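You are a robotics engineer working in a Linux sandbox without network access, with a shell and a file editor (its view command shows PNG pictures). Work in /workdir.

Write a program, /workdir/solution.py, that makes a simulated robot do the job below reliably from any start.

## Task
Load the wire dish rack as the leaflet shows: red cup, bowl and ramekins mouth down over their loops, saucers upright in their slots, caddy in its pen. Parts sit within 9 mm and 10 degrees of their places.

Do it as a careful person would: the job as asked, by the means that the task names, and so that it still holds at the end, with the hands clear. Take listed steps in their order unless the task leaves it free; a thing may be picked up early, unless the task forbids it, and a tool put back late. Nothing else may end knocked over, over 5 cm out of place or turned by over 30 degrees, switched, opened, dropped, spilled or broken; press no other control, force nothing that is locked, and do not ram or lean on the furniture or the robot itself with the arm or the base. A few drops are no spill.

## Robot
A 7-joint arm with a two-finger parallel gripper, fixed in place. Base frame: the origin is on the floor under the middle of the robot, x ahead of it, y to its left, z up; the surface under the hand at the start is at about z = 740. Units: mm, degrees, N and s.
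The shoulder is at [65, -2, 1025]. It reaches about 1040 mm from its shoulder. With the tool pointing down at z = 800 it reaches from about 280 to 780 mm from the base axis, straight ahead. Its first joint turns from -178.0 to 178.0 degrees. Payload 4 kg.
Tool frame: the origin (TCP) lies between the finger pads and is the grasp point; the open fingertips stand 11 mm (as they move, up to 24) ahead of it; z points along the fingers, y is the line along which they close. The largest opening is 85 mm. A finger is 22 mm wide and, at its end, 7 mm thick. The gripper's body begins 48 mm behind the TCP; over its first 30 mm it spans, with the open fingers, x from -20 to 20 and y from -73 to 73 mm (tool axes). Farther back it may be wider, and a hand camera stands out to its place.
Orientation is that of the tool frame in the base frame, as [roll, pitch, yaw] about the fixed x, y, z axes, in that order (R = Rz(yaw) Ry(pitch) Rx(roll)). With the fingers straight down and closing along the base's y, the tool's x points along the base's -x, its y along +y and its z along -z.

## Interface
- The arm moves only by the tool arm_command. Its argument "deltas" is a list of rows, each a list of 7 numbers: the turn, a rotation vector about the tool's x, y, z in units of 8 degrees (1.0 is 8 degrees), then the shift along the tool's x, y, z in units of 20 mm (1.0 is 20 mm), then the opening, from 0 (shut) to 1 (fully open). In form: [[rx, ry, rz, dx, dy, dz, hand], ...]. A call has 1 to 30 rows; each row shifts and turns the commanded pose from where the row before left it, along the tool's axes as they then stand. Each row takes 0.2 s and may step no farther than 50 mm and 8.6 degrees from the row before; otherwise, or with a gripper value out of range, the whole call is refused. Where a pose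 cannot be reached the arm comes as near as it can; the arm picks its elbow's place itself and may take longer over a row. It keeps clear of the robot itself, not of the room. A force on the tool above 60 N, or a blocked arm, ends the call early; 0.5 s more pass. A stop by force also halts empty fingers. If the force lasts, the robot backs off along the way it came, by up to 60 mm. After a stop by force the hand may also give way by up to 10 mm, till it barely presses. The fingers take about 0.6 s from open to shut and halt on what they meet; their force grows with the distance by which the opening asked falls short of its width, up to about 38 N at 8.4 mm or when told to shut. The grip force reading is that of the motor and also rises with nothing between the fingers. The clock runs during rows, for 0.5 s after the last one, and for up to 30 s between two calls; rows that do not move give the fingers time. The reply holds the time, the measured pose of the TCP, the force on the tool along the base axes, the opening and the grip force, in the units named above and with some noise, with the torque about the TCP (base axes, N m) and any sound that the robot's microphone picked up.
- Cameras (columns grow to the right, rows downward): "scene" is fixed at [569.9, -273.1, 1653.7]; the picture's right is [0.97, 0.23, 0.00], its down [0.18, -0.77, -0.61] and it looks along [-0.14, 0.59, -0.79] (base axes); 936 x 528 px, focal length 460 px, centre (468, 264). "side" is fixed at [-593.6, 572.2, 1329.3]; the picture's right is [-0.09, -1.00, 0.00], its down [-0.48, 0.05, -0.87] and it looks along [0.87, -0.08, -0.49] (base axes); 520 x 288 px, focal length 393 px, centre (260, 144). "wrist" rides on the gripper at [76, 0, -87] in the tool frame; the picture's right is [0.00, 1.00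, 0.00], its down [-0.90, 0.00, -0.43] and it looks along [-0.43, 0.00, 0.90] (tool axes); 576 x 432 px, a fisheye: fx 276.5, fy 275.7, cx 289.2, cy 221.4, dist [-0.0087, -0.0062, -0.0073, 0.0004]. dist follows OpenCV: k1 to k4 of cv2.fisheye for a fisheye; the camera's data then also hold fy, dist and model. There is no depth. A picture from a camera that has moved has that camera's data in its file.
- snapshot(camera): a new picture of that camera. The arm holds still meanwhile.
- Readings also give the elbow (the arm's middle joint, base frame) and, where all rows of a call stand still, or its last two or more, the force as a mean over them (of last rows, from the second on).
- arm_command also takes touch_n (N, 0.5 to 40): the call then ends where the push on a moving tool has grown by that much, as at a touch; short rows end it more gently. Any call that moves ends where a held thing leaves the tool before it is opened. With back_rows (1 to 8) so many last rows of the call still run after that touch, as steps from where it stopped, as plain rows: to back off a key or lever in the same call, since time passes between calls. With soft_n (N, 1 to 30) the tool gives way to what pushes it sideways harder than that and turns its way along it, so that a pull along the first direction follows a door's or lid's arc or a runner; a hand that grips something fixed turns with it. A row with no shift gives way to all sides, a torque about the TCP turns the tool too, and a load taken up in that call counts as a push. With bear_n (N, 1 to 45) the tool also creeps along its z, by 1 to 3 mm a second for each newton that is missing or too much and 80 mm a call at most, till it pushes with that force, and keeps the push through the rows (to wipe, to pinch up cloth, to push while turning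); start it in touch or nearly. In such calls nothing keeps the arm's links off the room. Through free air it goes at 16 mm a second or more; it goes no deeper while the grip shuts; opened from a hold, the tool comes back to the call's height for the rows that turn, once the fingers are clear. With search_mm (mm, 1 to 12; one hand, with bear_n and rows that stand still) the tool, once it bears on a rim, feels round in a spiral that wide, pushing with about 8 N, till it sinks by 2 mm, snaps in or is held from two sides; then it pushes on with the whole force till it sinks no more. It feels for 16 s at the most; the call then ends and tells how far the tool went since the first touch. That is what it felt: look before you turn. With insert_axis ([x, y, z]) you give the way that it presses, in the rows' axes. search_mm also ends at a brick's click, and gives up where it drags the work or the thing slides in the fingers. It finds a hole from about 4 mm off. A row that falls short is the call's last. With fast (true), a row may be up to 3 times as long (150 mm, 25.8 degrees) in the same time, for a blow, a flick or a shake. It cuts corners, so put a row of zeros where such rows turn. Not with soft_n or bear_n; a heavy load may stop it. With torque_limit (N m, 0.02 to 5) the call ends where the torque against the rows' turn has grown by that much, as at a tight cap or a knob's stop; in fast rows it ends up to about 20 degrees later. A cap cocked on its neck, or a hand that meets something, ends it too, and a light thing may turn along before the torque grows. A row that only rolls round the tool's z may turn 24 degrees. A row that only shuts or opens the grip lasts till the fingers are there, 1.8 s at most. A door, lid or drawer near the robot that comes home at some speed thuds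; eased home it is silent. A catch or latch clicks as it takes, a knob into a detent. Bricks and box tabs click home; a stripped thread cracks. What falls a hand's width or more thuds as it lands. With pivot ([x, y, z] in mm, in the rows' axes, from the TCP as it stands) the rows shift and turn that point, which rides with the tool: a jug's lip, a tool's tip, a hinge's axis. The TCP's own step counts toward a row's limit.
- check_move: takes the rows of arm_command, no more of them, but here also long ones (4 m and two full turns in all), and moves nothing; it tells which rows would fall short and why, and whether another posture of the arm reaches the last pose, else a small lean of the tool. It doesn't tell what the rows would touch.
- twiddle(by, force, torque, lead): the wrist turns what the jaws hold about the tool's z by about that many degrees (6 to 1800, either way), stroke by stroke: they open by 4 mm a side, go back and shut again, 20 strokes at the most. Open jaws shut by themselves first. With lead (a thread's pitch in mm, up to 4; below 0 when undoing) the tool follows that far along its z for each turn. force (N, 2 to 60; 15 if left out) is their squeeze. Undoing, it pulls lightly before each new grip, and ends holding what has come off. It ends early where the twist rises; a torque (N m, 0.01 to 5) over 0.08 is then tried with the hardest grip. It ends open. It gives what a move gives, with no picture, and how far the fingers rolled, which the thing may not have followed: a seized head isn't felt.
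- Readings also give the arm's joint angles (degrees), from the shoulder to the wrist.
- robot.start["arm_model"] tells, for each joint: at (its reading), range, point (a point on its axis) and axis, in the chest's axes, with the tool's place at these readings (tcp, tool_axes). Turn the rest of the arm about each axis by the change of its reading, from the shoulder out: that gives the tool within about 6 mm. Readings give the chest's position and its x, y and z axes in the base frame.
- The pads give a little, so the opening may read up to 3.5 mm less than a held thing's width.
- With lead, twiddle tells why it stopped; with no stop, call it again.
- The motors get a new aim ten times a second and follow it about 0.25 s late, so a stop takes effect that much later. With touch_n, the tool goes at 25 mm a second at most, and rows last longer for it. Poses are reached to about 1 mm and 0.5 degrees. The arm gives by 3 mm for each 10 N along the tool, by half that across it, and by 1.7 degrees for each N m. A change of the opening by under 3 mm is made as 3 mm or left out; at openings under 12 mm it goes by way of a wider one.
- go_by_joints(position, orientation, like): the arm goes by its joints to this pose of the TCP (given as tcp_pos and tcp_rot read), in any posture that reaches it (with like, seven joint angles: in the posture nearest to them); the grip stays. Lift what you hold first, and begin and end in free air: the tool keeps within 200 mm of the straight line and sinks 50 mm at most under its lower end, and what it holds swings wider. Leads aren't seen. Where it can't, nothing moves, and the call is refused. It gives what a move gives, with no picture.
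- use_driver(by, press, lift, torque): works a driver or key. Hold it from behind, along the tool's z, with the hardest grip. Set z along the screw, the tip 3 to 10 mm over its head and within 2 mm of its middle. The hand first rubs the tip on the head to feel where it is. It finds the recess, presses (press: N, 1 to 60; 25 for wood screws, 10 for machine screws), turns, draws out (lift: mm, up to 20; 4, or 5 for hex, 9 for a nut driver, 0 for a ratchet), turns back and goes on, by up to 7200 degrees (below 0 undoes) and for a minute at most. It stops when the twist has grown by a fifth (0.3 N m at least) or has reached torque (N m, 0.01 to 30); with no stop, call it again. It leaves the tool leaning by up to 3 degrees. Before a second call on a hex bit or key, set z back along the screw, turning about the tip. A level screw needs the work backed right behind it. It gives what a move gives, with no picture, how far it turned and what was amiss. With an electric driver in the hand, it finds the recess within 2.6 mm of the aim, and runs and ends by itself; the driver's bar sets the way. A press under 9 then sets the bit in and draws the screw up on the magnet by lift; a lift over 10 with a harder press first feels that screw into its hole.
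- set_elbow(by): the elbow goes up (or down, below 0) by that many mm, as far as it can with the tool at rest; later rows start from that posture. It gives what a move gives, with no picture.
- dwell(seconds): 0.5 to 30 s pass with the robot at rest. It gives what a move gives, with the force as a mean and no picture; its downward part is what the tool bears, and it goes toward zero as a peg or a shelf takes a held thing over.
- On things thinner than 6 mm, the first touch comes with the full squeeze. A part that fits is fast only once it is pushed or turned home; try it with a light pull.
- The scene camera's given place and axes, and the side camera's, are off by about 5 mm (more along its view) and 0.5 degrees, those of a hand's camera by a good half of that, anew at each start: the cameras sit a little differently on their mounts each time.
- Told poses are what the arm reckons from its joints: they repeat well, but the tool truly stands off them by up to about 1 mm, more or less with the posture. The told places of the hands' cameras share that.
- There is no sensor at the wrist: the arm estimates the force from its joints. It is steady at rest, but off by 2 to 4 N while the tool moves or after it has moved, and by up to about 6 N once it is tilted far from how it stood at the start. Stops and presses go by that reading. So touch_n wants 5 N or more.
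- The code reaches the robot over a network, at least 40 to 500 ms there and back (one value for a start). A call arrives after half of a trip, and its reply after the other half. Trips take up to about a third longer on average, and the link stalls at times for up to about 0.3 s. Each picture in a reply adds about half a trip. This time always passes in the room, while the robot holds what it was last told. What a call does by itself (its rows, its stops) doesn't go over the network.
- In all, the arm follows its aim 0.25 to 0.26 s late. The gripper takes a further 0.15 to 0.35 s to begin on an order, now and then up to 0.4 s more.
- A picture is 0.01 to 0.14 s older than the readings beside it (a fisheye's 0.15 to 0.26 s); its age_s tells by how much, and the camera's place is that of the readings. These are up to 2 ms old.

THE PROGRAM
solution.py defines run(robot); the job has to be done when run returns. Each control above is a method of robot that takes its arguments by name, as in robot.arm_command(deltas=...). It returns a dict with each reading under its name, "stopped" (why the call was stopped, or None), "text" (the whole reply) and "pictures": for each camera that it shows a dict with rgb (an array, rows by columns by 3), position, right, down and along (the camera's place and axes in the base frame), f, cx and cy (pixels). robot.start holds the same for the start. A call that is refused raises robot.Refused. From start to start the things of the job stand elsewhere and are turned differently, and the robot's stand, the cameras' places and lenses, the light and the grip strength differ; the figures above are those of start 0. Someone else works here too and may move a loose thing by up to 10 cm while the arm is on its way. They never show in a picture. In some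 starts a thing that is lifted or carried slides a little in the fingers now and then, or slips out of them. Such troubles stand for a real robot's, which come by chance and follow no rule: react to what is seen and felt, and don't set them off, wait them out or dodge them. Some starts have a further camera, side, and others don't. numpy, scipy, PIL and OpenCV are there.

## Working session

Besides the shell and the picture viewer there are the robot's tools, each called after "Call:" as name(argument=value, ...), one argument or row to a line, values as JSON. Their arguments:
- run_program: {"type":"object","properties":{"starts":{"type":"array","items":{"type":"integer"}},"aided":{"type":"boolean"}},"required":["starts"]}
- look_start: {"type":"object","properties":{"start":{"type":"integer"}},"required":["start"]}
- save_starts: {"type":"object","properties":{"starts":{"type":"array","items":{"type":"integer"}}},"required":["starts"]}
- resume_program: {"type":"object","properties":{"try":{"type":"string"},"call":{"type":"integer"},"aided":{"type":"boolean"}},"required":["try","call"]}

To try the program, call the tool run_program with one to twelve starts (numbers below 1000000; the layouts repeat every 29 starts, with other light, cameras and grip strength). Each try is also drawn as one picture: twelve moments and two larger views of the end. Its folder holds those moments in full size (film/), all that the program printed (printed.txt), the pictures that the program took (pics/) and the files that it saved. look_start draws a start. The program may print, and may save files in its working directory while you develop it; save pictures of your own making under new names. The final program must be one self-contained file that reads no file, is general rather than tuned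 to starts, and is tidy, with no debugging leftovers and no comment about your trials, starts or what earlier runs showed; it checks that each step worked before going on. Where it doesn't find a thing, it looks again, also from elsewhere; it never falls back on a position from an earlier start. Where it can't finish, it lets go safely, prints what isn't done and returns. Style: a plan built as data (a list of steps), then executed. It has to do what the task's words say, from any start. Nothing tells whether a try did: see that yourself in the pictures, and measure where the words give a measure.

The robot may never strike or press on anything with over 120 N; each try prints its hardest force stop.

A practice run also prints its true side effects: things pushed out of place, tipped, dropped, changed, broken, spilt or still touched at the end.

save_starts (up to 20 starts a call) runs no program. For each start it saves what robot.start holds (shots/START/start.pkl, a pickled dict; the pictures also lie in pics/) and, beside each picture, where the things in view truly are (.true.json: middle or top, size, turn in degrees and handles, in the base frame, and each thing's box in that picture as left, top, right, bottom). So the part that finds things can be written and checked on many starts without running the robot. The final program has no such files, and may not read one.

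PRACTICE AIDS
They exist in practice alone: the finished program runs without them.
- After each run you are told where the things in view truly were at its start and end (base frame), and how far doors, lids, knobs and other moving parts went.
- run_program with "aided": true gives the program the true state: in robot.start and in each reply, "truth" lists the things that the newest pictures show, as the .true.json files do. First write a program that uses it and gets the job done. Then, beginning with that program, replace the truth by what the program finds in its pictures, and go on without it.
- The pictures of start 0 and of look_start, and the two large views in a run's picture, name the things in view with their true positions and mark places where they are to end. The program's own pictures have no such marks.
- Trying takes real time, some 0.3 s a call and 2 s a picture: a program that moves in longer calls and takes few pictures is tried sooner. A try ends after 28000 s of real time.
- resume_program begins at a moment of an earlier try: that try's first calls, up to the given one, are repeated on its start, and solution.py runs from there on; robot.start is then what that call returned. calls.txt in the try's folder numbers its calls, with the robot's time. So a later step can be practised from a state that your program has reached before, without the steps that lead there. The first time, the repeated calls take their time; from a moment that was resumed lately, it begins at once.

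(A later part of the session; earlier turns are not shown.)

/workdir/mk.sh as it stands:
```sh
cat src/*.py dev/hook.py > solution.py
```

```bash
cd /workdir; cat src/50_plan.py src/60_arm.py src/65_find.py
```

```text
# ---------------------------------------------------------------- motion planning

class Trouble(Exception):
    """A move or a check went wrong."""


def carried(T, balls):
    return np.concatenate([apply(T, balls[:, :3]), np.broadcast_to(balls[:, 3:], T.shape[:-2] + (len(balls), 1))], axis=-1)


def load_balls(shape, grip):
    """A held thing as balls in the tool's axes; grip is the tool's pose in the thing's axes."""
    return np.c_[apply(inverse(grip), shape.hull), np.ones(len(shape.hull))]


def bottom(balls):
    """How far the lowest of the balls is over the table."""
    return (balls[..., 2] - balls[..., 3]).min() - TABLE_Z


def gaps(balls, things, cap=50.0):
    """How far each ball is from the nearest thing, up to cap."""
    flat = balls.reshape(-1, 4)
    out = np.full(len(flat), cap)
    for thing in things:
        hull = apply(thing.T, thing.shape.hull)
        near = np.flatnonzero(flat[:, 2] - flat[:, 3] < hull[:, 2].max() + cap)
        for k in (0, 1):
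            c, r = flat[near, k], flat[near, 3] + cap
            near = near[(c + r > hull[:, k].min()) & (c - r < hull[:, k].max())]
        out[near] = np.minimum(out[near], thing.shape.distance(apply(inverse(thing.T), flat[near, :3])) - flat[near, 3])
    return out.reshape(balls.shape[:-1])


@dataclass
class Option:
    """One way to do something at any of several sites.

    The path lists straight moves as (tool pose in the site's axes, how far it is raised from there).
    """

    path: list
    opening: float
    sites: np.ndarray
    costs: object = 0.0
    extra: np.ndarray = field(default_factory=lambda: np.zeros((0, 4)))

    def sampled(self):
        poses, lifts = [self.path[0][0][None]], [[self.path[0][1]]]
        for (A, a), (B, b) in zip(self.path, self.path[1:]):
            steps = between(A, B, 20, 10, math.ceil(abs(b - a) / 20))
            poses.append(steps)
            lifts.append(np.linspace(a, b, len(steps) + 1)[1:])
        return np.concatenate(poses), np.concatenate(lifts)


@dataclass
class Choice:
    cost: float
    option: Option
    site: np.ndarray
    q: np.ndarray


class Planner:
    """Ranks options by how clear they keep of things and of the joints' limits."""

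    LEAST, WANTED = 4.0, 20.0

    def __init__(self, chain):
        self.chain = chain
        self.body = STAND + [Thing(Prism(chain.hub[:2] + circle(60, 16), 700, chain.hub[2] + 55), np.eye(4))]

    def rank(self, options, things, q_now, enough=250):
        """The workable pairs of option and site, the best first."""
        found = []
        for option in options:
            path, lifts = option.sampled()
            wrists = apply(option.sites, self.chain.wrist(path)) + lifts[:, None] * Z
            reach = np.linalg.norm(wrists - self.chain.hub, axis=2)
            costs = option.costs + np.maximum(0, 330 - reach.min(1)) / 60 + np.maximum(0, reach.max(1) - 660) / 50
            order = np.argsort(costs)
            order = order[((reach.min(1) > 255) & (reach.max(1) < 728))[order]]
            hand = hand_balls(option.opening)
            swept, rise = carried(path, hand).reshape(-1, 4), np.repeat(lifts, len(hand))
            cells = np.round(np.c_[swept[:, :3], rise] / np.maximum(2, swept[:, 3:] / 3))
            some = np.unique(np.c_[cells, swept[:, 3]], axis=0, return_index=True)[1]
            swept, rise, kept = swept[some], rise[some], []
            for k in range(0, len(order), 120):
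                some = order[k:k + 120]
                some = some[gaps(carried(option.sites[some], option.extra), things).min(1, initial=50) >= self.LEAST]
                balls = carried(option.sites[some], swept)
                balls[..., 2] += rise
                gap = gaps(balls, things + self.body, self.WANTED).min(1)
                good = (gap >= self.LEAST) & ((balls[..., 2] - balls[..., 3]).min(1) > TABLE_Z + 1)
                if good.any():
                    tight = 4 * (1 - gap[good] / self.WANTED) ** 2
                    kept += self.track(option, some[good], costs[some[good]] + tight, things, q_now)
                if len(kept) > enough:
                    break
            found += kept
        return sorted(found, key=lambda choice: choice.cost)

    def track(self, option, some, costs, things, q_now):
        """Follows the path at each site from several postures; returns those that get through."""
        swivels = np.radians([0, 25, -25] if len(some) > 20 else [0, 20, -20, 45, -45])
        sites, swivel = np.repeat(option.sites[some], len(swivels), axis=0), np.tile(swivels, len(some))
        goals = [raised(sites @ T, lift) for T, lift in zip(*option.sampled())]
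        first, miss = self.chain.postures(goals[0], swivel)
        q, room, gap = first, np.full(len(first), 180.0), np.full(len(first), 40.0)
        for goal in goals:
            q, off = self.chain.solve(q, goal, 2)
            miss, room = np.maximum(miss, off), np.minimum(room, self.chain.room(q))
            gap = np.minimum(gap, gaps(self.chain.link_balls(self.chain.forward(q)[2]), things + STAND).min(1))
        costs = (np.repeat(costs, len(swivels)) + 4 * np.maximum(0, 1 - room / 25) ** 2 + abs(swivel)
                 + 0.35 * abs(first - q_now).max(1) + (40 - gap) / 15)
        return [Choice(costs[k], option, sites[k], first[k]) for k in np.flatnonzero((miss < 2) & (room > 4) & (gap > 12))]


class Router:
    """Finds routes by the joints for one hand, with its load, among things.

    risk(tool poses, their height over the table) tells how much a route should shun each pose.
    """

    SIDES, LEVELS = np.arange(-180.0, 181, 30), np.arange(28.0, 440, 27)
    WANTED = 35.0

    def __init__(self, planner, hand, things, risk):
        self.chain, self.things, self.body, self.risk = planner.chain, things, planner.body, risk
        self.hand = hand[np.unique(np.c_[np.round(hand[:, :3] / 11), hand[:, 3] > 20], axis=0, return_index=True)[1]]

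    def weigh(self, q):
        """For each posture: the TCP's place, the gap to whatever is nearest, and the toll for a mm of the way."""
        T, _, points = self.chain.forward(q)
        balls = carried(T, self.hand)
        low = (balls[..., 2] - balls[..., 3]).min(1) - TABLE_Z
        gap = np.min([gaps(balls, self.things + self.body, self.WANTED).min(1), low + 8, 2 * self.chain.room(q),
                      gaps(self.chain.link_balls(points), self.things + STAND, self.WANTED).min(1)], axis=0)
        return T[:, :3, 3], gap, 1 + ((self.WANTED - gap) / 8) ** 2 + 300 * (gap < 8) + self.risk(T, low)

    @staticmethod
    def length(p0, q0, p1, q1):
        return np.linalg.norm(p1 - p0, axis=-1) + 120 * abs(q1 - q0).max(-1) + 1e-3

    def lattice(self, q0, q1):
        """Postures by stage of the way, distance from the base and level."""
        p = self.chain.forward(np.array([q0, q1]))[0][:, :3, 3] - self.chain.hub
        radii, bearings = np.hypot(p[:, 0], p[:, 1]), np.unwrap(np.arctan2(p[:, 1], p[:, 0]))
        count = 2 + int(max(np.hypot(np.ptp(radii), radii.mean() * np.ptp(bearings)) / 32, abs(q1 - q0).max() / 0.16))
        q = np.linspace(q0, q1, count)
        T = self.chain.forward(q)[0]
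        balls = carried(T, self.hand)
        floor = T[:, 2, 3] - (balls[..., 2] - balls[..., 3]).min(1) + TABLE_Z
        r, t = np.linspace(*radii, count)[:, None, None] + self.SIDES[:, None], np.linspace(*bearings, count)[:, None, None]
        goals = np.tile(T[:, None, None], (1, len(self.SIDES), len(self.LEVELS), 1, 1))
        goals[..., 0, 3], goals[..., 1, 3] = self.chain.hub[0] + r * np.cos(t), self.chain.hub[1] + r * np.sin(t)
        goals[..., 2, 3] = floor[:, None, None] + self.LEVELS
        return self.chain.solve(np.repeat(q, goals[0].size // 16, axis=0), goals.reshape(-1, 4, 4), 5)[0], goals.shape[:3]

    def cheapest(self, q0, q1):
        """The postures of the cheapest way through the lattice."""
        q, shape = self.lattice(q0, q1)
        p, _, toll = self.weigh(q)
        index = np.arange(len(q)).reshape(shape)
        padded = np.pad(index, 1, constant_values=-1)
        steps = [step for step in itertools.product((0, -1), (-1, 0, 1), (-1, 0, 1)) if any(step)]
        b = np.concatenate([np.roll(padded, step, (0, 1, 2))[1:-1, 1:-1, 1:-1].ravel() for step in steps])
        a, b = np.tile(index.ravel(), len(steps))[b >= 0], b[b >= 0]
        graph = csr_matrix((self.length(p[a], q[a], p[b], q[b]) * (toll[a] + toll[b]), (a, b)), (len(q), len(q)))
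        first, last = (stage[abs(q[stage] - end).sum(1).argmin()]
                       for stage, end in ((index[0, len(self.SIDES) // 2], q0), (index[-1, len(self.SIDES) // 2], q1)))
        before, way = dijkstra(graph, indices=first, return_predecessors=True)[1], [last]
        while way[-1] != first:
            way.append(before[way[-1]])
        return np.vstack([q0, q[way[::-1]], q1])

    def leg(self, q0, q1):
        """A plain joint move's cost and its least gap; one that strays far from its straight line has no gap."""
        q = np.linspace(q0, q1, 3 + int(abs(q1 - q0).max() / 0.03))
        p, gap, toll = self.weigh(q)
        strays = np.linalg.norm(p - np.linspace(p[0], p[-1], len(p)), axis=1).max() > 150 or p[:, 2].min() < p[[0, -1], 2].min() - 30
        return self.length(p[:-1], q[:-1], p[1:], q[1:]) @ (toll[:-1] + toll[1:]) / 2, -np.inf if strays else gap.min()

    def route(self, q0, q1):
        """The few postures to go through from q0 to q1, or None."""
        way = self.cheapest(q0, q1)
        costs, clearances = np.array([self.leg(a, b) for a, b in zip(way, way[1:])]).T
        if clearances.min() < min(6, *self.weigh(way[[0, -1]])[1]) - 2:
            return None
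        at, stops = 0, []
        while at < len(way) - 1:
            for to in range(len(way) - 1, at, -1):
                cost, gap = self.leg(way[at], way[to])
                if cost < 1.04 * costs[at:to].sum() + 60 and gap >= min(25, clearances[at:to].min() - 2):
                    break
            at = to
            stops.append(way[to])
        return stops

# ---------------------------------------------------------------- the robot

class Arm:
    """The robot's controls in terms of poses, with its last readings and its cameras."""

    def __init__(self, robot):
        self.robot = robot
        self.chain = Chain(robot.start)
        self.cameras = {name: Camera() for name in robot.start['pictures']}
        self.asked = 1.0
        self.note(robot.start)

    def note(self, reply):
        self.T, self.q = tool_pose(reply), np.radians(reply['joint angles'])
        self.opening, self.force = reply['gripper_width'], np.array(reply['ft_force'])
        return reply['stopped']

    def view(self, name, picture):
        balls = carried(self.T, hand_balls(np.clip(self.opening, 0, 85)))
        if name != 'wrist':
            points = self.chain.forward(self.q[None])[2]
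            links = [np.linspace(points[0, a], points[0, b], 10) for a, b in ((1, 3), (3, 5))]
            links.append(np.linspace([*self.chain.hub[:2], TABLE_Z], self.chain.hub, 8))
            mast = [(*MAST, z, 32 if z < 1400 else 70) for z in range(720, 1520, 30)]
            balls = np.vstack([balls, mast, np.c_[np.vstack(links), np.full(28, 56.0)]])
        return View(picture, self.cameras[name], balls)

    def look(self, name='wrist'):
        return self.view(name, self.robot.snapshot(camera=name)['pictures'][name])

    def travel(self, q):
        """Goes to a posture by the joints; returns why that ended early, or None."""
        T = self.chain.forward(q[None])[0][0]
        try:
            return self.note(self.robot.go_by_joints(
                position=T[:3, 3].tolist(), like=np.degrees(q).tolist(),
                orientation=Rotation.from_matrix(T[:3, :3]).as_euler('xyz', degrees=True).tolist()))
        except self.robot.Refused as refusal:
            return f'the arm refused to go: {refusal}'

    def move(self, *poses, mm=30.0, degrees=6.0, opening=None, **limits):
        """Straight moves through the poses; returns why they ended early, or None."""
        if opening is not None:
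            self.asked = float(np.clip(opening / 85, 0, 1))
        rows, last = [], self.T
        for goal in poses:
            for T in between(last, goal, mm, degrees):
                step = np.r_[np.degrees(rotvec(last, T)) / 8, (inverse(last) @ T)[:3, 3] / 20, self.asked]
                rows.append(step.tolist())
                last = T
        for k in range(0, len(rows), 30):
            stopped = self.note(self.robot.arm_command(deltas=rows[k:k + 30], **limits))
            if stopped:
                return stopped
        if np.linalg.norm(self.T[:3, 3] - last[:3, 3]) > 8 or np.linalg.norm(rotvec(self.T, last)) > 0.07:
            return 'the arm fell short of the pose'
        return None

    def fingers(self, *openings):
        """Sets the opening, through several in turn if given."""
        rows = [[0.0] * 6 + [float(np.clip(w / 85, 0, 1))] for w in openings]
        self.asked = rows[-1][6]
        return self.note(self.robot.arm_command(deltas=rows + rows[-1:]))



# ---------------------------------------------------------------- finding things

def lattice(half, step):
    """Level points round the origin, as rows (along y) by columns (along x) by 3."""
    x, y = np.meshgrid(*(np.arange(-(h // step), h // step + 1) * step for h in half))
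    return np.dstack([x, y, np.zeros(x.shape)]).astype(float)


def spread(views, image, P):
    """What each view's image shows at these points (0 where hidden), and how freely it sees them."""
    uv = [view.project(P) for view in views]
    seen = np.array([view.read(view.open, u) for view, u in zip(views, uv)])
    return seen * np.array([view.read(image(view), u) for view, u in zip(views, uv)]), seen


def is_wood(view):
    return ((view.wood > 0.35) & (view.wood < 1.6)).astype(np.float32)


def ridges(view):
    """How much each pixel stands out as part of a thin bright line."""
    return np.minimum(1, cv2.morphologyEx(view.blue, cv2.MORPH_TOPHAT, np.ones((7, 7), np.uint8)) / view.level)


def find_table(views):
    """The pose of the table's top, with x along its length."""
    best, cells = (-1, None), lattice((1100, 900), 20)
    for yaw in range(0, 180, 3):
        frame = shift(400, 100, TABLE_Z) @ turn(Z, yaw)
        wood, seen = spread(views, is_wood, apply(frame, cells))
        share = (wood.sum(0) + 0.05) / (seen.sum(0) + 0.2)
        score = cv2.boxFilter(share, -1, tuple(int(h / 10) for h in TABLE_HALF), borderType=cv2.BORDER_CONSTANT)
        if score.max() > best[0]:
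            best = (score.max(), frame @ shift(*cells.reshape(-1, 3)[score.argmax()]))
    return best[1]


def refine_table(T, views):
    """The pose near T that has the most wood just inside the table's edges and the least just outside."""
    cells, best = lattice(TABLE_HALF + 100, 4), (-np.inf, T)
    for yaw in np.arange(-5, 5.1, 0.5):
        frame = T @ turn(Z, yaw)
        wood, seen = spread(views, is_wood, apply(frame, cells))
        share = ((wood.sum(0) - 0.5 * seen.sum(0)) / (seen.sum(0) + 0.1)).astype(np.float32)
        outside = (abs(lattice(TABLE_HALF + 24, 4)[..., :2]) - TABLE_HALF).max(2)
        score = cv2.matchTemplate(share, (-np.sign(outside) * (outside > -25)).astype(np.float32), cv2.TM_CCORR)
        row, column = np.unravel_index(score.argmax(), score.shape)
        if score.max() > best[0]:
            best = (score.max(), frame @ shift(4 * (column - score.shape[1] // 2), 4 * (row - score.shape[0] // 2), 0))
    return best[1]


def find_rack(views, table):
    """The pose at which the rack's rim matches best, to within a half turn."""
    cells = lattice(TABLE_HALF + 120, 4)
    lines, seen = spread(views, ridges, apply(table, cells) + [0, 0, RACK.rim])
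    lines = cv2.GaussianBlur((lines.sum(0) / (seen.sum(0) + 0.1)).astype(np.float32), (0, 0), 0.8)
    best = (-np.inf, None)
    for yaw in np.arange(0, 180, 1.5):
        stencil = np.zeros((125, 125), np.float32)
        for grow, weight in (((1, 1, 1), 1), ((1.08, 1.11, 1), -1)):
            u, v, _ = np.round(apply(turn(Z, yaw), RACK_RIM.points * grow) / 4 + 62).astype(int).T
            np.add.at(stencil, (v, u), weight)
        score = cv2.matchTemplate(lines, stencil, cv2.TM_CCORR)
        row, column = np.unravel_index(score.argmax(), score.shape)
        if score.max() > best[0]:
            best = (score.max(), table @ shift(*cells[row + 62, column + 62]) @ turn(Z, yaw))
    return best[1]


def turn_rack(T, views):
    """The rack's pose or its half turn, whichever the fittings bear out."""
    ways = [fit(RACK_FITTINGS, T @ turn(Z, yaw), views, np.zeros(6), reaches=(2,)) for yaw in (0, 180)]
    return max(ways, key=lambda way: way.support).T


def filled(shape, poses, views, grow=1.0):
    """For each pose, how much of the shape, grown about its middle, shows in its colour."""
    middle = shape.core.mean(0)
    colour, seen = spread(views, lambda view: view.inside[shape.colour], apply(poses, middle + grow * (shape.core - middle)))
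    return colour.sum((0, 2)) / np.maximum(seen.sum((0, 2)), 0.4 * len(shape.core))


def on_table(mm, up=0.4):
    """The doubt about a thing that rests on the table."""
    return [mm, mm, up, 0, 0, 0.3]


def guesses(shape, lie, views, spots):
    """The few poses at these spots in which a shape would best fill a patch of its colour."""
    rest = resting(shape, lie)
    colour, seen = spread(views, lambda view: view.inside[shape.colour], spots + Thing(shape, rest).middle)
    near = spots[colour.sum(0) > np.maximum(0.5, 0.45 * seen.sum(0))]
    yaws = range(0, 360, 15) if lie == 'side' or shape is CADDY else (0,)
    poses = np.tile(np.array([turn(Z, yaw) @ rest for yaw in yaws]), (len(near), 1, 1))
    poses[:, :3, 3] += np.repeat(near, len(yaws), axis=0)
    score = np.zeros(len(poses))
    for k in range(0, len(poses), 4000):
        score[k:k + 4000] = filled(shape, poses[k:k + 4000], views) - 0.5 * filled(shape, poses[k:k + 4000], views, 1.7)
    for _ in range(5):
        if not len(score) or score.max() < 0.45:
            return
        T = poses[score.argmax()]
        score[(np.linalg.norm(poses[:, :3, 3] - T[:3, 3], axis=1) < 25) & (poses[:, :3, 0] @ T[:3, 0] > 0.8)] = 0
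        yield T


def clearest(shape, T, views, count):
    """The views that show a thing largest and least hidden."""
    def worth(view):
        uv = view.project(apply(T, shape.hull))
        return view.read(view.open, uv).mean() ** 4 / np.linalg.norm(view.eye - T[:3, 3])

    ranked = sorted(views, key=worth, reverse=True)[:count]
    return [view for view in ranked if worth(view) >= 0.3 * worth(ranked[0])]


def find_part(shape, views, spots):
    """The best fit for a shape that rests at one of these spots, or None."""
    loose = views[0].camera.slack > 2

    def tried(T, how):
        return how(shape, T, clearest(shape, T, views, 1 if loose else 3), on_table(12, 8 if loose else 0.4))

    fits = sorted((tried(T, fit) for lie in shape.lies for T in guesses(shape, lie, views, spots)), key=lambda f: -f.support)
    if fits and fits[0].support < 0.85:
        fits = [tried(f.T, refit) for f in fits[:3]]
    fits = [f for f in fits if f.support > 0.55 and f.visible > 0.4 and filled(shape, f.T[None], views)[0] > 0.65]
    return max(fits, key=lambda f: f.support, default=None)


def find_clutter(views, others, table, known):
    """Whatever else hides the table's top, as prisms: the broad leaflet is tall, the rest is low.

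    A small patch where the other views show wood is only glare.
    """
    cells = apply(table, lattice(TABLE_HALF - 10, 6))
    wood, seen = spread([view.without(known) for view in views], is_wood, cells)
    hidden = (wood.max(0) < 0.5) & (seen.max(0) > 0.9)
    hidden &= gaps(np.dstack([cells + [0, 0, 15], np.zeros(hidden.shape)]), known) > 18
    solid = cv2.morphologyEx(hidden.astype(np.uint8), cv2.MORPH_OPEN, np.ones((5, 5), np.uint8), borderValue=0)
    count, labels = cv2.connectedComponents(solid)
    found = []
    for patch in (cells[labels == k] for k in range(1, count)):
        if len(patch) > 600:
            found.append(Prism(patch[:, :2], TABLE_Z, TABLE_Z + 275, 0.35))
        elif spread(others, is_wood, patch)[0].max(0).mean() < 0.8:
            found.append(Prism(patch[:, :2], TABLE_Z, TABLE_Z + 120))
    return [Thing(prism, np.eye(4)) for prism in found]
```

```bash
cd /workdir; cat src/70_scene.py src/75_steps.py; cat dev/hook.py
```

```text
# ---------------------------------------------------------------- the scene

PARTS = (BOWL, CUP, SAUCER, SAUCER, RAMEKIN, RAMEKIN, CADDY)


def apart(shape, A, B):
    """How far two poses of a part differ: mm between its middles, and degrees, its symmetry aside."""
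    degrees = angle(A[:3, 2], B[:3, 2])
    if shape is CADDY:
        degrees = max(degrees, min(angle(A[:3, 0], B[:3, 0]), angle(A[:3, 0], -B[:3, 0])))
    return np.linalg.norm(Thing(shape, A).middle - Thing(shape, B).middle), degrees


class Scene:
    """Where everything is believed to be, kept up to date from the wrist camera's pictures."""

    def __init__(self, table):
        self.table, self.rack = table, None
        self.parts, self.clutter = [], []

    def things(self, *but):
        return [t for t in self.parts + self.clutter + [self.rack] if t is not None and t not in but]

    def spots(self, margin, step):
        return apply(self.table, lattice(TABLE_HALF - margin, step)).reshape(-1, 3)

    def inset(self, P):
        """How far points lie inside the table's edges."""
        return (TABLE_HALF - abs(apply(inverse(self.table), P)[:, :2])).min(1)

    def off_rack(self, P):
        """How far points lie outside the rack, seen from above."""
        return (abs(apply(inverse(self.rack.T), P)[:, :2]) - RACK.hull.max(0)[:2]).max(1)

    def in_rack(self, part):
        return self.off_rack(part.middle[None])[0] < 0

    def unhidden(self, view, part):
        """The view without whatever hides a part or could be taken for it."""
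        far = np.linalg.norm(part.middle - view.eye)
        others = [p for p in self.parts if p is not part
                  and (p.shape.colour == part.shape.colour or np.linalg.norm(p.middle - view.eye) < far)]
        return view.without(others + [self.rack] * (part.shape is CADDY and not self.in_rack(part)))

    def find_loose(self, views, keep):
        """Looks all over the table for the parts, but for those that are kept."""
        self.parts, wanted = list(keep), list(PARTS)
        for part in keep:
            wanted.remove(part.shape)
        spots = self.spots(-10, 8)
        spots = spots[self.off_rack(spots) > 10]
        for shape in wanted:
            masked = [view.without(self.parts + [self.rack] * (shape is CADDY)) for view in views]
            found = find_part(shape, masked, spots)
            if found:
                self.parts.append(Thing(shape, found.T))

    def follow_rack(self, views, held=None):
        """Refits the rack, and moves what it holds along with it; tells whether it was seen where expected."""
        views = [view.without(self.parts) for view in views]
        doubt = [8, 8, 0.3, 0, 0, 0.04]
        top = fit(RACK_TOP, self.rack.T, views, doubt, reaches=(8, 5, 3))
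        whole = fit(RACK, top.T, views, doubt, reaches=(3, 2, 2))
        if top.visible < 0.12:
            return True
        if min(top.support, whole.support) < 0.5:
            return False
        self.move_rack(whole.T, held)
        return True

    def move_rack(self, T, held=None):
        if apart(CADDY, T, self.rack.T)[0] > 4:
            for part in [p for p in self.parts if p is not held and self.in_rack(p)]:
                part.T = T @ inverse(self.rack.T) @ part.T
        self.rack.T = T

    def confirm(self, part, views):
        """Refits a part in the rack; tells whether the views bear it out."""
        views = clearest(part.shape, part.T, [self.unhidden(view, part) for view in views], 3)
        found = refit(part.shape, part.T, views, [5, 5, 2, 0.06, 0.06, 0.06])
        if found.visible < 0.2:
            return True
        if found.support < 0.5 or filled(part.shape, found.T[None], views)[0] < 0.5:
            return False
        part.T = found.T
        return True

    def follow(self, part, view, closely):
        """Checks that a part is still in its place, or finds it nearby; tells how far it has moved, or None."""
        before = part.T
        if self.in_rack(part):
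            return sum(apart(part.shape, before, part.T)) if self.confirm(part, [view]) else None
        view = self.unhidden(view, part)
        found = refit(part.shape, part.T, [view], on_table(10))
        if found.visible < (0.25 if closely else 0.6):
            return 0.0
        if found.support < 0.6:
            spots = self.spots(-10, 6)
            spots = spots[(np.linalg.norm(spots - part.middle, axis=1) < 150) & (self.off_rack(spots) > 10)]
            found = find_part(part.shape, [view], spots)
            if not found:
                return None
        moved = sum(apart(part.shape, before, found.T))
        if closely or moved > 10 and found.support > 0.75:
            part.T = found.T
            return moved
        return 0.0



# ---------------------------------------------------------------- the plan

def grip(radius, height, slant, back, roll=0, skew=0):
    """The tool's pose in a part's axes, aimed at a point from the mouth's side (slant 0) or the base's (180)."""
    return shift(radius, 0, height) @ turn(Y, 180 + slant) @ turn(X, skew) @ turn(Z, roll) @ shift(0, 0, -back)


@dataclass(eq=False)
class Way:
    """A way to hold a part: its grips, the fingers' opening round it and on it, and how it can then be laid down.

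    With cage, the open fingers can then swing round the part to the next grip.
    """

    grips: list
    opening: float
    width: float
    lie: str
    cage: bool = False


# The first way of each part takes it to its seat; the later ones turn it over toward that, a quarter at a time.
WAYS = {
    SAUCER: [Way([grip(55.5, 25, 40, 11 + abs(skew) / 12, roll, skew) for skew in (0, -28, 28) for roll in (90, -90)], 17, 4, 'up')],
    CADDY: [Way([grip(0, 95, 0, 0)], 30, 4, 'up'),
            Way([grip(14, 95, 48, 0, roll) for roll in (0, 180)], 30, 4, 'up'),
            Way([turn(Z, 90) @ grip(30, 55, 48, 0, roll) for roll in (0, 180)], 78, 55, 'up'),
            Way([turn(Z, 90) @ grip(28, 20, 135, 0, roll) for roll in (0, 180)], 78, 53, 'end')],
    CUP: [Way([grip(0, 10, 180, 0)], 85, 64, 'down'),
          Way([grip(0, 22, 135, 3)], 85, 65, 'down', cage=True),
          Way([grip(0, 124, 45, 3)], 85, 70, 'side', cage=True)],
    BOWL: [Way([grip(0, -2, 180, 0)], 85, 62, 'down'),
           Way([grip(0, 12, 128, 8)], 85, 66, 'down', cage=True),
           Way([grip(61.5, 88, 28, 0, roll) for roll in (90, -90)], 28, 4, 'side')],
    RAMEKIN: [Way([grip(0, 6, 180, 0)], 72, 54, 'down'),
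              Way([grip(0, 16, 138, 6)], 76, 56, 'down', cage=True),
              Way([grip(0, 27, 48, 6)], 76, 57, 'side', cage=True)],
}


@dataclass(eq=False)
class Step:
    """A part, its seat in the rack's axes, and from how high over that it is lowered."""

    name: str
    shape: object
    seat: np.ndarray
    hover: float


def slot(x):
    """A saucer on its rim, its hollow side toward the cup."""
    return shift(x, 52, 68.5) @ turn(Y, -90) @ shift(0, 0, -SAUCER.height / 2)


def over_loop(shape, loop):
    return shift(*RACK.loops[loop][:2], RACK.floor) @ resting(shape, 'down')


PLAN = [
    Step('first saucer', SAUCER, slot(50), 90),
    Step('second saucer', SAUCER, slot(-15.3), 90),
    Step('caddy', CADDY, shift(133, 52, RACK.floor), 60),
    Step('cup', CUP, over_loop(CUP, 1), 95),
    Step('bowl', BOWL, over_loop(BOWL, 0), 62),
    Step('first ramekin', RAMEKIN, over_loop(RAMEKIN, 2), 60),
    Step('second ramekin', RAMEKIN, over_loop(RAMEKIN, 3), 60),
]



# ======== development hook
import pickle as _pickle, time as _time, traceback as _tb, sys as _sys
np.set_printoptions(precision=1, suppress=True, linewidth=200)
_log = open('log.txt', 'w', buffering=1)
_S = {'n': 0, 'pic': 0, 't': 0.0, 'truth': [], 'loader': None, 'rec': []}
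def _say(*a): print(f"[{_S['n']} {_S['t']:.0f}s]", *a, file=_log)
class _Robot:
    def __init__(self, robot): self._r = robot; self.start = robot.start; self.Refused = robot.Refused
    def __getattr__(self, name):
        def call(**kw):
            r = getattr(self._r, name)(**kw); _S['n'] += 1; _S['t'] = r.get('time', _S['t'])
            if name == 'snapshot':
                _S['pic'] += 1; _S['truth'] = r.get('truth', [])
                L = _S['loader']
                if L is not None:
                    key = lambda t: (t.shape.name, t.T.copy())
                    _pickle.dump(dict(n=_S['n'], cam=kw['camera'], pic=r['pictures'][kw['camera']], T=L.arm.T, q=L.arm.q, opening=L.arm.opening, truth=_S['truth'],
                        mount=L.arm.cameras['wrist'].mount, tones=L.arm.cameras['wrist'].tones, parts=[key(p) for p in L.scene.parts], held=L.scene.parts.index(L.held) if L.held in L.scene.parts else None,
                        grip=L.grip, rack=None if L.scene.rack is None else L.scene.rack.T, table=L.scene.table, clutter=[(c.shape.hull) for c in L.scene.clutter]), open(f"rec{_S['n']:03d}.pkl", 'wb'))
            else:
                sound = [l for l in r['text'].splitlines() if 'sound' in l or 'thud' in l]
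                if r['stopped'] or sound: _say('   STOP', name, (r['stopped'] or '')[:110], sound, 'F', r['ft_force'], 'w', r['gripper_width'])
            return r
        return call
def _err(part):
    c = [t for t in _S['truth'] if t['name'].endswith(part.shape.name)]
    if not c: return 'no truth'
    P = apply(part.T, part.shape.hull); mid = (P.max(0) + P.min(0)) / 2 if False else part.middle
    t = min(c, key=lambda t: np.linalg.norm(mid - t['centre']))
    return f"err {mid - t['centre']} tilt {angle(part.T[:3,2], Z):.0f}/{t.get('tilt')}"
def _logfit(_fit, only):
    def new(shape, T, views, *a, **k):
        f = _fit(shape, T, views, *a, **k); who = _sys._getframe(1).f_code.co_name
        if who in only:
            d = apart(shape if shape.name != 'rack' else CADDY, T, f.T)
            if who != 'follow' or _sys._getframe(1).f_locals.get('closely') or (f.visible > .6 and (f.support < .6 or d[0] > 6)):
                _say(f'      {who} {shape.name} sup {f.support:.2f} vis {f.visible:.2f} d {d[0]:.1f} {d[1]:.1f}', _err(Thing(shape, f.T)) if _S['truth'] else '', f"w {_S['loader'].arm.opening}" if who == 'measure_grip' else '')
        return f
    return new
fit = _logfit(fit, ('follow_rack',)); refit = _logfit(refit, ('follow', 'confirm', 'measure_grip'))
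def _wrap(cls, name, show=None):
    old = getattr(cls, name)
    def new(self, *a, **k):
        t = _time.process_time()
        if show is None: _say(name, *[getattr(x, 'name', None) or getattr(getattr(x, 'shape', None), 'name', '') for x in a])
        try: r = old(self, *a, **k)
        except Exception as e:
            if not getattr(e, '_seen', 0): e._seen = 1; _say('!!', name, repr(e)[:200])
            raise
        if show: _say('  ', name, show(self, a, r), f'cpu {_time.process_time() - t:.1f}')
        return r
    setattr(cls, name, new)
for _n in ('survey', 'pick', 'approach', 'lay', 'seat', 'lower', 'release', 'load', 'recover', 'inspect', 'set_down', 'finish'):
    if hasattr(Loader, _n): _wrap(Loader, _n)
_wrap(Loader, 'reach', lambda s, a, r: 'none' if r is None else f'cost {r.cost:.1f} site {r.site[:3,3]} q {np.degrees(r.q).round()} dq {np.degrees(abs(r.q - s.arm.q).max()):.0f}')
_wrap(Arm, 'fingers', lambda s, a, r: f'{a} -> {s.opening}')
_init = Loader.__init__
def _new_init(self, robot): _init(self, robot); _S['loader'] = self
Loader.__init__ = _new_init
_run = run
def run(robot):
    _pickle.dump(dict(robot.start), open('start.pkl', 'wb'))
    try: _run(_Robot(robot))
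    except Exception: _say(_tb.format_exc()); print('EXC', _tb.format_exc().splitlines()[-1][:150])
    L = _S['loader']
    _say('mount', L.arm.cameras['wrist'].mount[:3, 3], 'rack', L.scene.rack.T[:3, 3], heading(L.scene.rack.T[:3, 0]))
    for p in L.scene.parts: _say('end', p.shape.name, apply(inverse(L.scene.rack.T), p.middle[None])[0], (L.scene.rack.T[:3, :3].T @ p.T[:3, 2]) * 57)
```

```bash
cd /workdir; cat src/80_job.py
```

```text
# ---------------------------------------------------------------- carrying it out

DOWN = turn(X, 180)
OVER_PARTS, OVER_RACK, OVER_TABLE = 175.0, 100.0, 30.0
IN_HAND = [8, 2, 8, 0.06, 0.22, 0.06]


def spins(degrees):
    return np.array([turn(Z, a) for a in degrees])


def likenesses(shape, T, G):
    """The poses that look the same as T and let a grip come from above, and how much less each is liked."""
    sites = T @ spins(range(0, 360, 180 if shape is CADDY else 6))
    dip = -(sites @ G)[:, 2, 2]
    return sites[dip > 0.3], 10 * (dip.max() - dip[dip > 0.3])


def backed(G, mm):
    return G @ shift(0, 0, -mm)


def take_option(way, G, sites, costs, lift):
    """Down from over all parts, in along the fingers, and up with the part."""
    over = OVER_PARTS - bottom(carried(sites[0] @ backed(G, 60), hand_balls(way.opening)))
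    return Option([(backed(G, 60), max(0, over)), (backed(G, 60), 0), (G, 0), (G, lift)], way.opening, sites, costs)


class Loader:
    """Carries out the plan's steps, one pick and put at a time."""

    def __init__(self, robot):
        self.arm = Arm(robot)
        self.planner = Planner(self.arm.chain)
        self.scene = Scene(find_table([self.arm.view(*item) for item in robot.start['pictures'].items()]))
        self.held, self.way, self.grip = None, None, None
        self.around, self.surveys = None, 0

    # -- moving

    def hand(self):
        balls = hand_balls(np.clip(self.arm.opening, 0, 85))
        return np.vstack([balls, load_balls(self.held.shape, self.grip)]) if self.held else balls

    def check_hold(self, stopped=None):
        if self.held and ('left the tool' in (stopped or '') or self.arm.opening < max(0.8, self.way.width - 12)):
            part, self.held = self.held, None
            part.T = self.arm.T @ inverse(self.grip)
            raise Trouble(f'the {part.shape.name} slipped out of the fingers')

    def feel(self, *poses, **limits):
        """Straight moves that may end early; tells why they did."""
        stopped = self.arm.move(*poses, **limits)
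        self.check_hold(stopped)
        return stopped

    def move(self, *poses, **limits):
        stopped = self.feel(*poses, **limits)
        if stopped:
            raise Trouble(stopped)

    def risk(self, T, low):
        """The empty hand keeps over all parts; a load keeps low, and off the rack and the table's edges."""
        if not self.held:
            return np.maximum(0, OVER_PARTS - low) / 15
        P = (T @ inverse(self.grip) @ shift(0, 0, self.held.shape.height / 2))[:, :3, 3]
        return ((P[:, 2] - TABLE_Z) / 30 + 15 * np.maximum(0, 1 - self.scene.inset(P) / 140) ** 2
                + np.clip(2 - self.scene.off_rack(P) / 20, 0, 2))

    def reach(self, options, *but):
        """Goes to the start of the best option to which there is a route; returns that choice, or None."""
        router = Router(self.planner, self.hand(), self.scene.things(self.held), self.risk)
        choices = self.planner.rank(options, self.scene.things(self.held, *but), self.arm.q)
        for choice in choices[:3] + choices[3:60:10]:
            route = router.route(self.arm.q, choice.q)
            if route:
                for q in route:
                    stopped = self.arm.travel(q)
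                    self.check_hold(stopped)
                    if stopped:
                        raise Trouble(stopped)
                return choice
        return None

    def rise(self, height):
        """Goes straight up till the hand and its load are this far over the table."""
        lift = height - bottom(carried(self.arm.T, self.hand()))
        if lift > 3:
            self.feel(raised(self.arm.T, lift))

    # -- looking

    def views_from(self, poses):
        """Pictures from these poses, or from the nearest that are clear."""
        offsets = np.vstack([corners((-30, -30, 0), (30, 30, 60)), np.outer((0, 40, 80, 130), Z)])
        views = []
        for T in poses:
            sites = np.array([shift(*d) @ T for d in offsets])
            if self.reach([Option([(np.eye(4), 0)], self.arm.opening, sites, np.linalg.norm(offsets, axis=1) / 20)]):
                views.append(self.arm.look())
        if not views:
            raise Trouble('there is no clear way to a lookout')
        return views

    def sweep(self):
        """Pictures along the table, each time from other places."""
        aside, radius = ((0, 520), (9, 460), (-9, 580))[self.surveys % 3]
        self.surveys += 1
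        middle = heading(self.scene.table[:3, 3]) + aside
        headings = sorted(middle + np.array([-48, -16, 16, 48]), reverse=bool(heading(self.arm.T[:3, 3]) > middle))
        return self.views_from(turn(Z, a) @ shift(radius, 0, 1120) @ turn(Z, 90) @ DOWN for a in headings)

    def circle_rack(self, low):
        x, y = self.scene.rack.T[:2, 3]
        return self.views_from(shift(x, y, TABLE_Z + height) @ turn(Z, heading((x, y)) + yaw) @ DOWN
                               for yaw, height in ((90, low), (0, 220), (-90, low)))

    def first_survey(self):
        """Finds everything, and how the wrist camera sits, from a sweep over the table and from close over the rack."""
        scene, camera = self.scene, self.arm.cameras['wrist']
        scene.rack, scene.parts, camera.mount = None, [], np.eye(4)
        scene.clutter = [Thing(Prism(scene.spots(0, 50)[:, :2], TABLE_Z, TABLE_Z + 275), np.eye(4))]
        views = self.sweep()
        fixed = [self.arm.look(name) for name in self.arm.cameras if name != 'wrist']
        scene.table = refine_table(find_table(views + fixed), views)
        scene.rack = Thing(RACK, find_rack(views, scene.table))
        scene.find_loose(views, [])
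        scene.clutter = find_clutter(views, fixed, scene.table, scene.parts + [scene.rack])
        both, rim = views + self.circle_rack(140), Thing(RACK_RIM, scene.rack.T)
        calibrate(scene.parts, both, (14, 10, 7, 5))
        calibrate(scene.parts + [rim], both, (10, 8, 6, 4, 3))
        scene.rack.T = turn_rack(rim.T, both)
        calibrate(scene.parts + [scene.rack], both, (4, 3, 2, 2))
        if not scene.follow_rack(both):
            raise Trouble('the rack was not found')
        camera.slack = 1.0
        scene.find_loose(both, [])
        scene.clutter = find_clutter(views, fixed, scene.table, scene.parts + [scene.rack])

    def survey(self):
        """Finds everything anew."""
        scene = self.scene
        self.rise(330)
        if self.arm.opening < 80:
            self.arm.fingers(85)
        if self.arm.cameras['wrist'].slack > 1:
            return self.first_survey()
        views = self.sweep()
        if not scene.follow_rack(views):
            T = find_rack(views, scene.table)
            scene.move_rack(T if T[:3, 0] @ scene.rack.T[:3, 0] > 0 else T @ turn(Z, 180))
        close = self.circle_rack(220)
        if not scene.follow_rack(close):
            raise Trouble('the rack was not found')
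        scene.find_loose(views + close, [p for p in scene.parts if scene.in_rack(p) and scene.confirm(p, close)])

    def look(self, target=None, rack=False):
        """Brings up to date what a new picture shows nearby; tells how far anything had moved."""
        scene, view = self.scene, self.arm.look()
        moves, before = [self.measure_grip(view) if self.held else 0.0], scene.rack.T
        if rack and not scene.follow_rack([view], self.held):
            raise Trouble('the rack is not where it was')
        if target:
            moves.append(scene.follow(target, view, True))
            if moves[-1] is None:
                raise Trouble(f'the {target.shape.name} is not where it was')
        moves += [scene.follow(p, view, False) or 0.0 for p in scene.parts
                  if p not in (self.held, target) and not scene.in_rack(p) and np.linalg.norm(p.middle - view.eye) < 450]
        return max(moves + [sum(apart(CADDY, before, scene.rack.T))])

    def measure_grip(self, view):
        """Finds how the held part sits in the fingers now; tells how far it has slid."""
        part, tool = self.held, self.arm.T
        before = part.T = tool @ inverse(self.grip)
        found = refit(part.shape, before, [self.scene.unhidden(view, part)], IN_HAND, tool)
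        if found.visible > 0.15 and found.support > 0.5:
            part.T, self.grip = found.T, inverse(found.T) @ tool
        return sum(apart(part.shape, before, part.T))

    # -- picking up

    def take_options(self, part, way, step):
        options = []
        for G in way.grips:
            sites, costs = likenesses(part.shape, part.T, G)
            costs += angle(G[:3, 2], way.grips[0][:3, 2]) / 10
            if len(sites) and len(way.grips) > 1 and way is WAYS[part.shape][0]:
                later = self.planner.rank([self.seat_option(step, G)], self.scene.things(part), self.arm.q)
                costs += later[0].cost if later else 20
            if len(sites):
                options.append(take_option(way, G, sites, costs, self.lift(part)))
        return options

    def lift(self, part):
        return OVER_RACK if self.scene.in_rack(part) else OVER_TABLE

    def approach(self, part, step):
        """Brings the open hand round the part, looking on the way; returns the way and the grip."""
        for _ in range(5):
            for way in WAYS[part.shape]:
                choice = self.reach(self.take_options(part, way, step), part)
                if choice:
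                    break
            else:
                raise Trouble(f'there is no clear way to the {part.shape.name}')
            part.T, G = choice.site, choice.option.path[-1][0]
            if self.look(part) < 12:
                self.move(part.T @ backed(G, 60), opening=way.opening)
                if self.look(part) < 12:
                    self.move(part.T @ G, mm=8, touch_n=10)
                    return way, G
                self.rise(OVER_PARTS)
        raise Trouble(f'the {part.shape.name} does not keep still')

    def pick(self, part, step):
        """Takes the part and lifts it."""
        if self.around:
            (self.way, G), self.around = self.around, None
            self.move(part.T @ G, opening=self.way.opening)
        else:
            self.way, G = self.approach(part, step)
        moved = self.look(part)
        if moved > 25:
            raise Trouble(f'the {part.shape.name} moved from between the fingers')
        if moved > 2:
            self.move(part.T @ G)
        self.arm.fingers(0)
        if abs(self.arm.opening - self.way.width) > 8 or self.arm.opening < 0.8:
            raise Trouble(f'the fingers missed the {part.shape.name}')
        self.held, self.grip = part, inverse(part.T) @ self.arm.T
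        self.move(raised(self.arm.T, self.lift(part)), mm=10)
        self.look()

    # -- putting down

    def bring(self, option, rack=False):
        """Carries the held part over the best site of option(), anew while things move; returns the site."""
        for _ in range(4):
            choice = self.reach([option()])
            if not choice:
                raise Trouble(f'there is no clear way to put the {self.held.shape.name} down')
            site = inverse(self.scene.rack.T) @ choice.site
            if self.look(rack=rack) < 12:
                break
        return self.scene.rack.T @ site

    def lower(self, goal, hover):
        """Sets the held part down at the goal by touch, and sees that it got there; else it tries again."""
        part = self.held
        for offset in ((0, 0), (0, 0), (0, 0), (3, 0), (-3, 0), (0, 3), (0, -3)):
            aim = shift(*self.scene.rack.T[:3, :2] @ offset) @ goal
            self.move(raised(aim @ self.grip, hover), mm=10)
            self.feel(raised(aim @ self.grip, -1.5), mm=3.5, touch_n=7)
            self.look()
            mm, degrees = apart(part.shape, part.T, goal)
            if mm < 5.5 and degrees < 7:
                return
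            self.move(raised(self.arm.T, 15), mm=10)
            self.look()
            hover = max(10, part.middle[2] - Thing(part.shape, goal).middle[2])
        raise Trouble(f'the {part.shape.name} does not come down in its place')

    def release(self):
        self.arm.fingers(self.arm.opening + 6, self.way.opening)
        self.held = None

    def lay_option(self, after, caged):
        """The free spots of the table at which the held part can be laid down and taken the next way."""
        part, scene, N = self.held, self.scene, after.grips[0]
        spots = scene.spots(part.shape.radius + 50, 30)
        spots = spots[gaps(np.c_[spots + 10 * Z, np.zeros(len(spots))], scene.things(part), 200) > part.shape.radius + 15]
        poses = spins(range(0, 360, 20)) @ resting(part.shape, self.way.lie)
        sites = np.concatenate([shift(*spot) @ poses for spot in spots])
        costs = np.linalg.norm(spots - part.middle, axis=1) / 150 + 5 * np.maximum(0, 1 - scene.inset(spots) / 180) ** 2
        costs = np.repeat(costs, len(poses))
        margin = np.c_[part.shape.hull, np.full(len(part.shape.hull), 20)]
        path = [(self.grip, OVER_TABLE), (self.grip, 0)]
        if caged:
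            return Option(path + [(N, 0), (N, OVER_TABLE)], max(self.way.opening, after.opening), sites, costs, margin)
        if after is not self.way:
            take = take_option(after, N, sites, costs, OVER_TABLE)
            takes = self.planner.rank([take], scene.things(part), self.arm.q, len(sites) * 3)
            takes = {take.site.tobytes(): take for take in reversed(takes)}.values()
            sites, costs = np.reshape([take.site for take in takes], (-1, 4, 4)), np.array([take.cost for take in takes])
        return Option(path + [(backed(self.grip, 45), 0), (backed(self.grip, 45), 80)], self.way.opening, sites, costs, margin)

    def lay(self, stay):
        """Lays the held part on the table; with stay, the open hand keeps round it so that it cannot roll off."""
        part = self.held
        laid = resting(part.shape, self.way.lie)
        after = next(way for way in WAYS[part.shape] if len(likenesses(part.shape, laid, way.grips[0])[0]))
        site = self.bring(lambda: self.lay_option(after, stay))
        self.lower(site, OVER_TABLE - 5)
        self.release()
        part.T = site
        self.look(part)
        if stay:
            self.around = (after, after.grips[0])
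        else:
            self.move(backed(self.arm.T, 45))

    def seat_option(self, step, G):
        sites, costs = likenesses(step.shape, self.scene.rack.T @ step.seat, G)
        path = [(G, step.hover), (G, 0), (backed(G, 30), 0), (backed(G, 30), 60)]
        return Option(path, WAYS[step.shape][0].opening, sites, costs)

    def seat(self, step):
        """Puts the held part into its seat in the rack."""
        part = self.held
        self.lower(self.bring(lambda: self.seat_option(step, self.grip), rack=True), step.hover - 5)
        self.release()
        away = backed(self.arm.T, 30)
        self.move(away, raised(away, 60), mm=12)
        self.look(part)

    # -- the steps

    def sitter(self, step):
        """The part that sits in the step's seat, or None."""
        for part in self.scene.parts:
            if part.shape is step.shape and part is not self.held:
                mm, degrees = apart(part.shape, part.T, self.scene.rack.T @ step.seat)
                if mm < 7.5 and degrees < 8.5:
                    return part
        return None

    def advance(self, step):
        """One pick and put toward the step's end."""
        seated = [self.sitter(other) for other in PLAN]
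        free = [p for p in self.scene.parts if p.shape is step.shape and p not in seated]
        if not free:
            raise Trouble(f'the {step.name} was not found')
        goal = self.arm.T if self.around else self.scene.rack.T @ step.seat
        self.pick(min(free, key=lambda p: np.linalg.norm(p.middle - goal[:3, 3])), step)
        if self.way is WAYS[step.shape][0]:
            self.seat(step)
        else:
            self.lay(self.way.cage)

    def get_clear(self):
        """Lays down what is held, and takes the open hand back and up."""
        self.around = None
        if self.held:
            self.rise(self.lift(self.held))
            self.look()
            self.lay(stay=False)
        else:
            if self.arm.asked == 0:
                self.arm.fingers(self.way.opening)
            if bottom(carried(self.arm.T, self.hand())) < OVER_PARTS - 20:
                self.feel(backed(self.arm.T, 55), mm=10)
        self.rise(OVER_PARTS)

    def let_go(self):
        """Sets what is held down on whatever is under it."""
        self.arm.move(raised(self.arm.T, -bottom(carried(self.arm.T, self.hand())) - 10), mm=4, touch_n=7)
        self.release()

    def recover(self, trouble):
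        """Frees the hand and finds everything anew."""
        for attempt in range(4):
            print(f'Looking again: {trouble}')
            try:
                if self.held and attempt == 3:
                    self.let_go()
                self.get_clear()
                return self.survey()
            except Trouble as further:
                trouble = further

    def load(self, step):
        troubles = 0
        for _ in range(14):
            if self.sitter(step) or troubles > 3:
                return
            try:
                self.advance(step)
            except Trouble as trouble:
                troubles += 1
                self.recover(trouble)

    def inspect(self):
        """Looks the rack over from three sides."""
        try:
            views = self.circle_rack(220)
            if not self.scene.follow_rack(views):
                raise Trouble('the rack is not where it was')
            for part in self.scene.parts:
                if self.scene.in_rack(part) and not self.scene.confirm(part, views):
                    raise Trouble(f'the {part.shape.name} is not where it was in the rack')
        except Trouble as trouble:
            self.recover(trouble)


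def run(robot):
    loader = Loader(robot)
    try:
        loader.survey()
    except Trouble as trouble:
        loader.recover(trouble)
    for _ in range(2):
        for step in PLAN:
            loader.load(step)
        loader.inspect()
        left = [step.name for step in PLAN if not loader.sitter(step)]
        if not left:
            break
    loader.rise(300)
    print('Not done: ' + ', '.join(left) if left else 'The rack is loaded.')
```

```bash
cd /workdir; sh mk.sh; python -c "import solution" && rm -f log.txt; cat lg.sh hist.py summ.py | head -80; ls runs
```

```text
#!/bin/sh
# compact log: lg.sh RUN FROM TO
awk -v a=${2:-0} -v b=${3:-99999} '{n=substr($1,2)+0; if (n>=a && n<=b) print}' runs/$1/log.txt | grep -v -e 'reach none' -e ' 1120\. \]' -e ' 960\. \]' -e 'follow_rack rack sup 0\.[89]' -e 'confirm .* sup \(1\.00\|0\.[89]\)' -e '\] approach' -e 'fingers (85,)' -e '\] release' -e '\] lower' | sed -e 's/ cpu .*//' -e 's/; the commanded pose.*\[\] / /' -e 's/the force on the tool changed by as much as was asked/touch/' -e 's/   */ /g' -e 's/measure_grip/MG/' -e 's/ [0-9]*s\]/]/' | cut -c1-150
import sys,glob,pickle,numpy as np
np.set_printoptions(precision=0,suppress=True)
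for run in sys.argv[1:]:
    last={}; st=pickle.load(open(f'runs/{run}/start.pkl','rb'))
    known=[dict(t,n=0,held=False) for t in st['truth']]
    print(run)
    for f in sorted(glob.glob(f'runs/{run}/rec*.pkl')):
        r=pickle.load(open(f,'rb')); used=set()
        for t in sorted(r['truth'],key=lambda t:min([np.linalg.norm(np.subtract(k['centre'],t['centre'])) for k in known if k['name']==t['name']] or [0])):
            c=[(np.linalg.norm(np.subtract(k['centre'],t['centre'])),i) for i,k in enumerate(known) if k['name']==t['name'] and i not in used]
            if not c: known.append(dict(t,n=r['n'],held=False)); used.add(len(known)-1); continue
            d,i=min(c); used.add(i); k=known[i]
            near=np.linalg.norm(r['T'][:3,3]-t['centre'])<90 and 'rack' not in t['name']
            if d>4 and not near and not k['held']: print('  ',k['n'],'->',r['n'],t['name'],k['centre'],t['centre'],'d',round(d),'tilt',t.get('tilt'),'yaw',k['yaw'],t['yaw'])
            known[i]=dict(t,n=r['n'],held=near and r['held'] is not None)
import pickle, json, numpy as np, glob
for s in range(29):
    d=pickle.load(open(f'shots/{s}/start.pkl','rb'))
    t=json.load(open(f'shots/{s}/pics/000_scene.true.json'))['things']
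    print(s, 'tcp',d['tcp_pos'],d['tcp_rot'], 'sh',d['arm_model']['point'][1],d['chest position'], list(d['pictures']), np.round(d['pictures']['scene']['position']), d['pictures']['scene']['f'], d['pictures']['scene']['rgb'].shape)
    print('    ', ' | '.join(f"{x['name'].split()[-1]} {[int(v) for v in x['centre']]} {[int(v) for v in x['size']]} {x['yaw']:.0f}" for x in t))
003_start5
004_start19
005_start12
006_start0
006_start1
006_start14
006_start17
006_start18
006_start22
006_start23
006_start24
006_start28
006_start4
006_start8
006_start9
007_start0
007_start12
007_start5
008_start12
008_start3
008_start5
```

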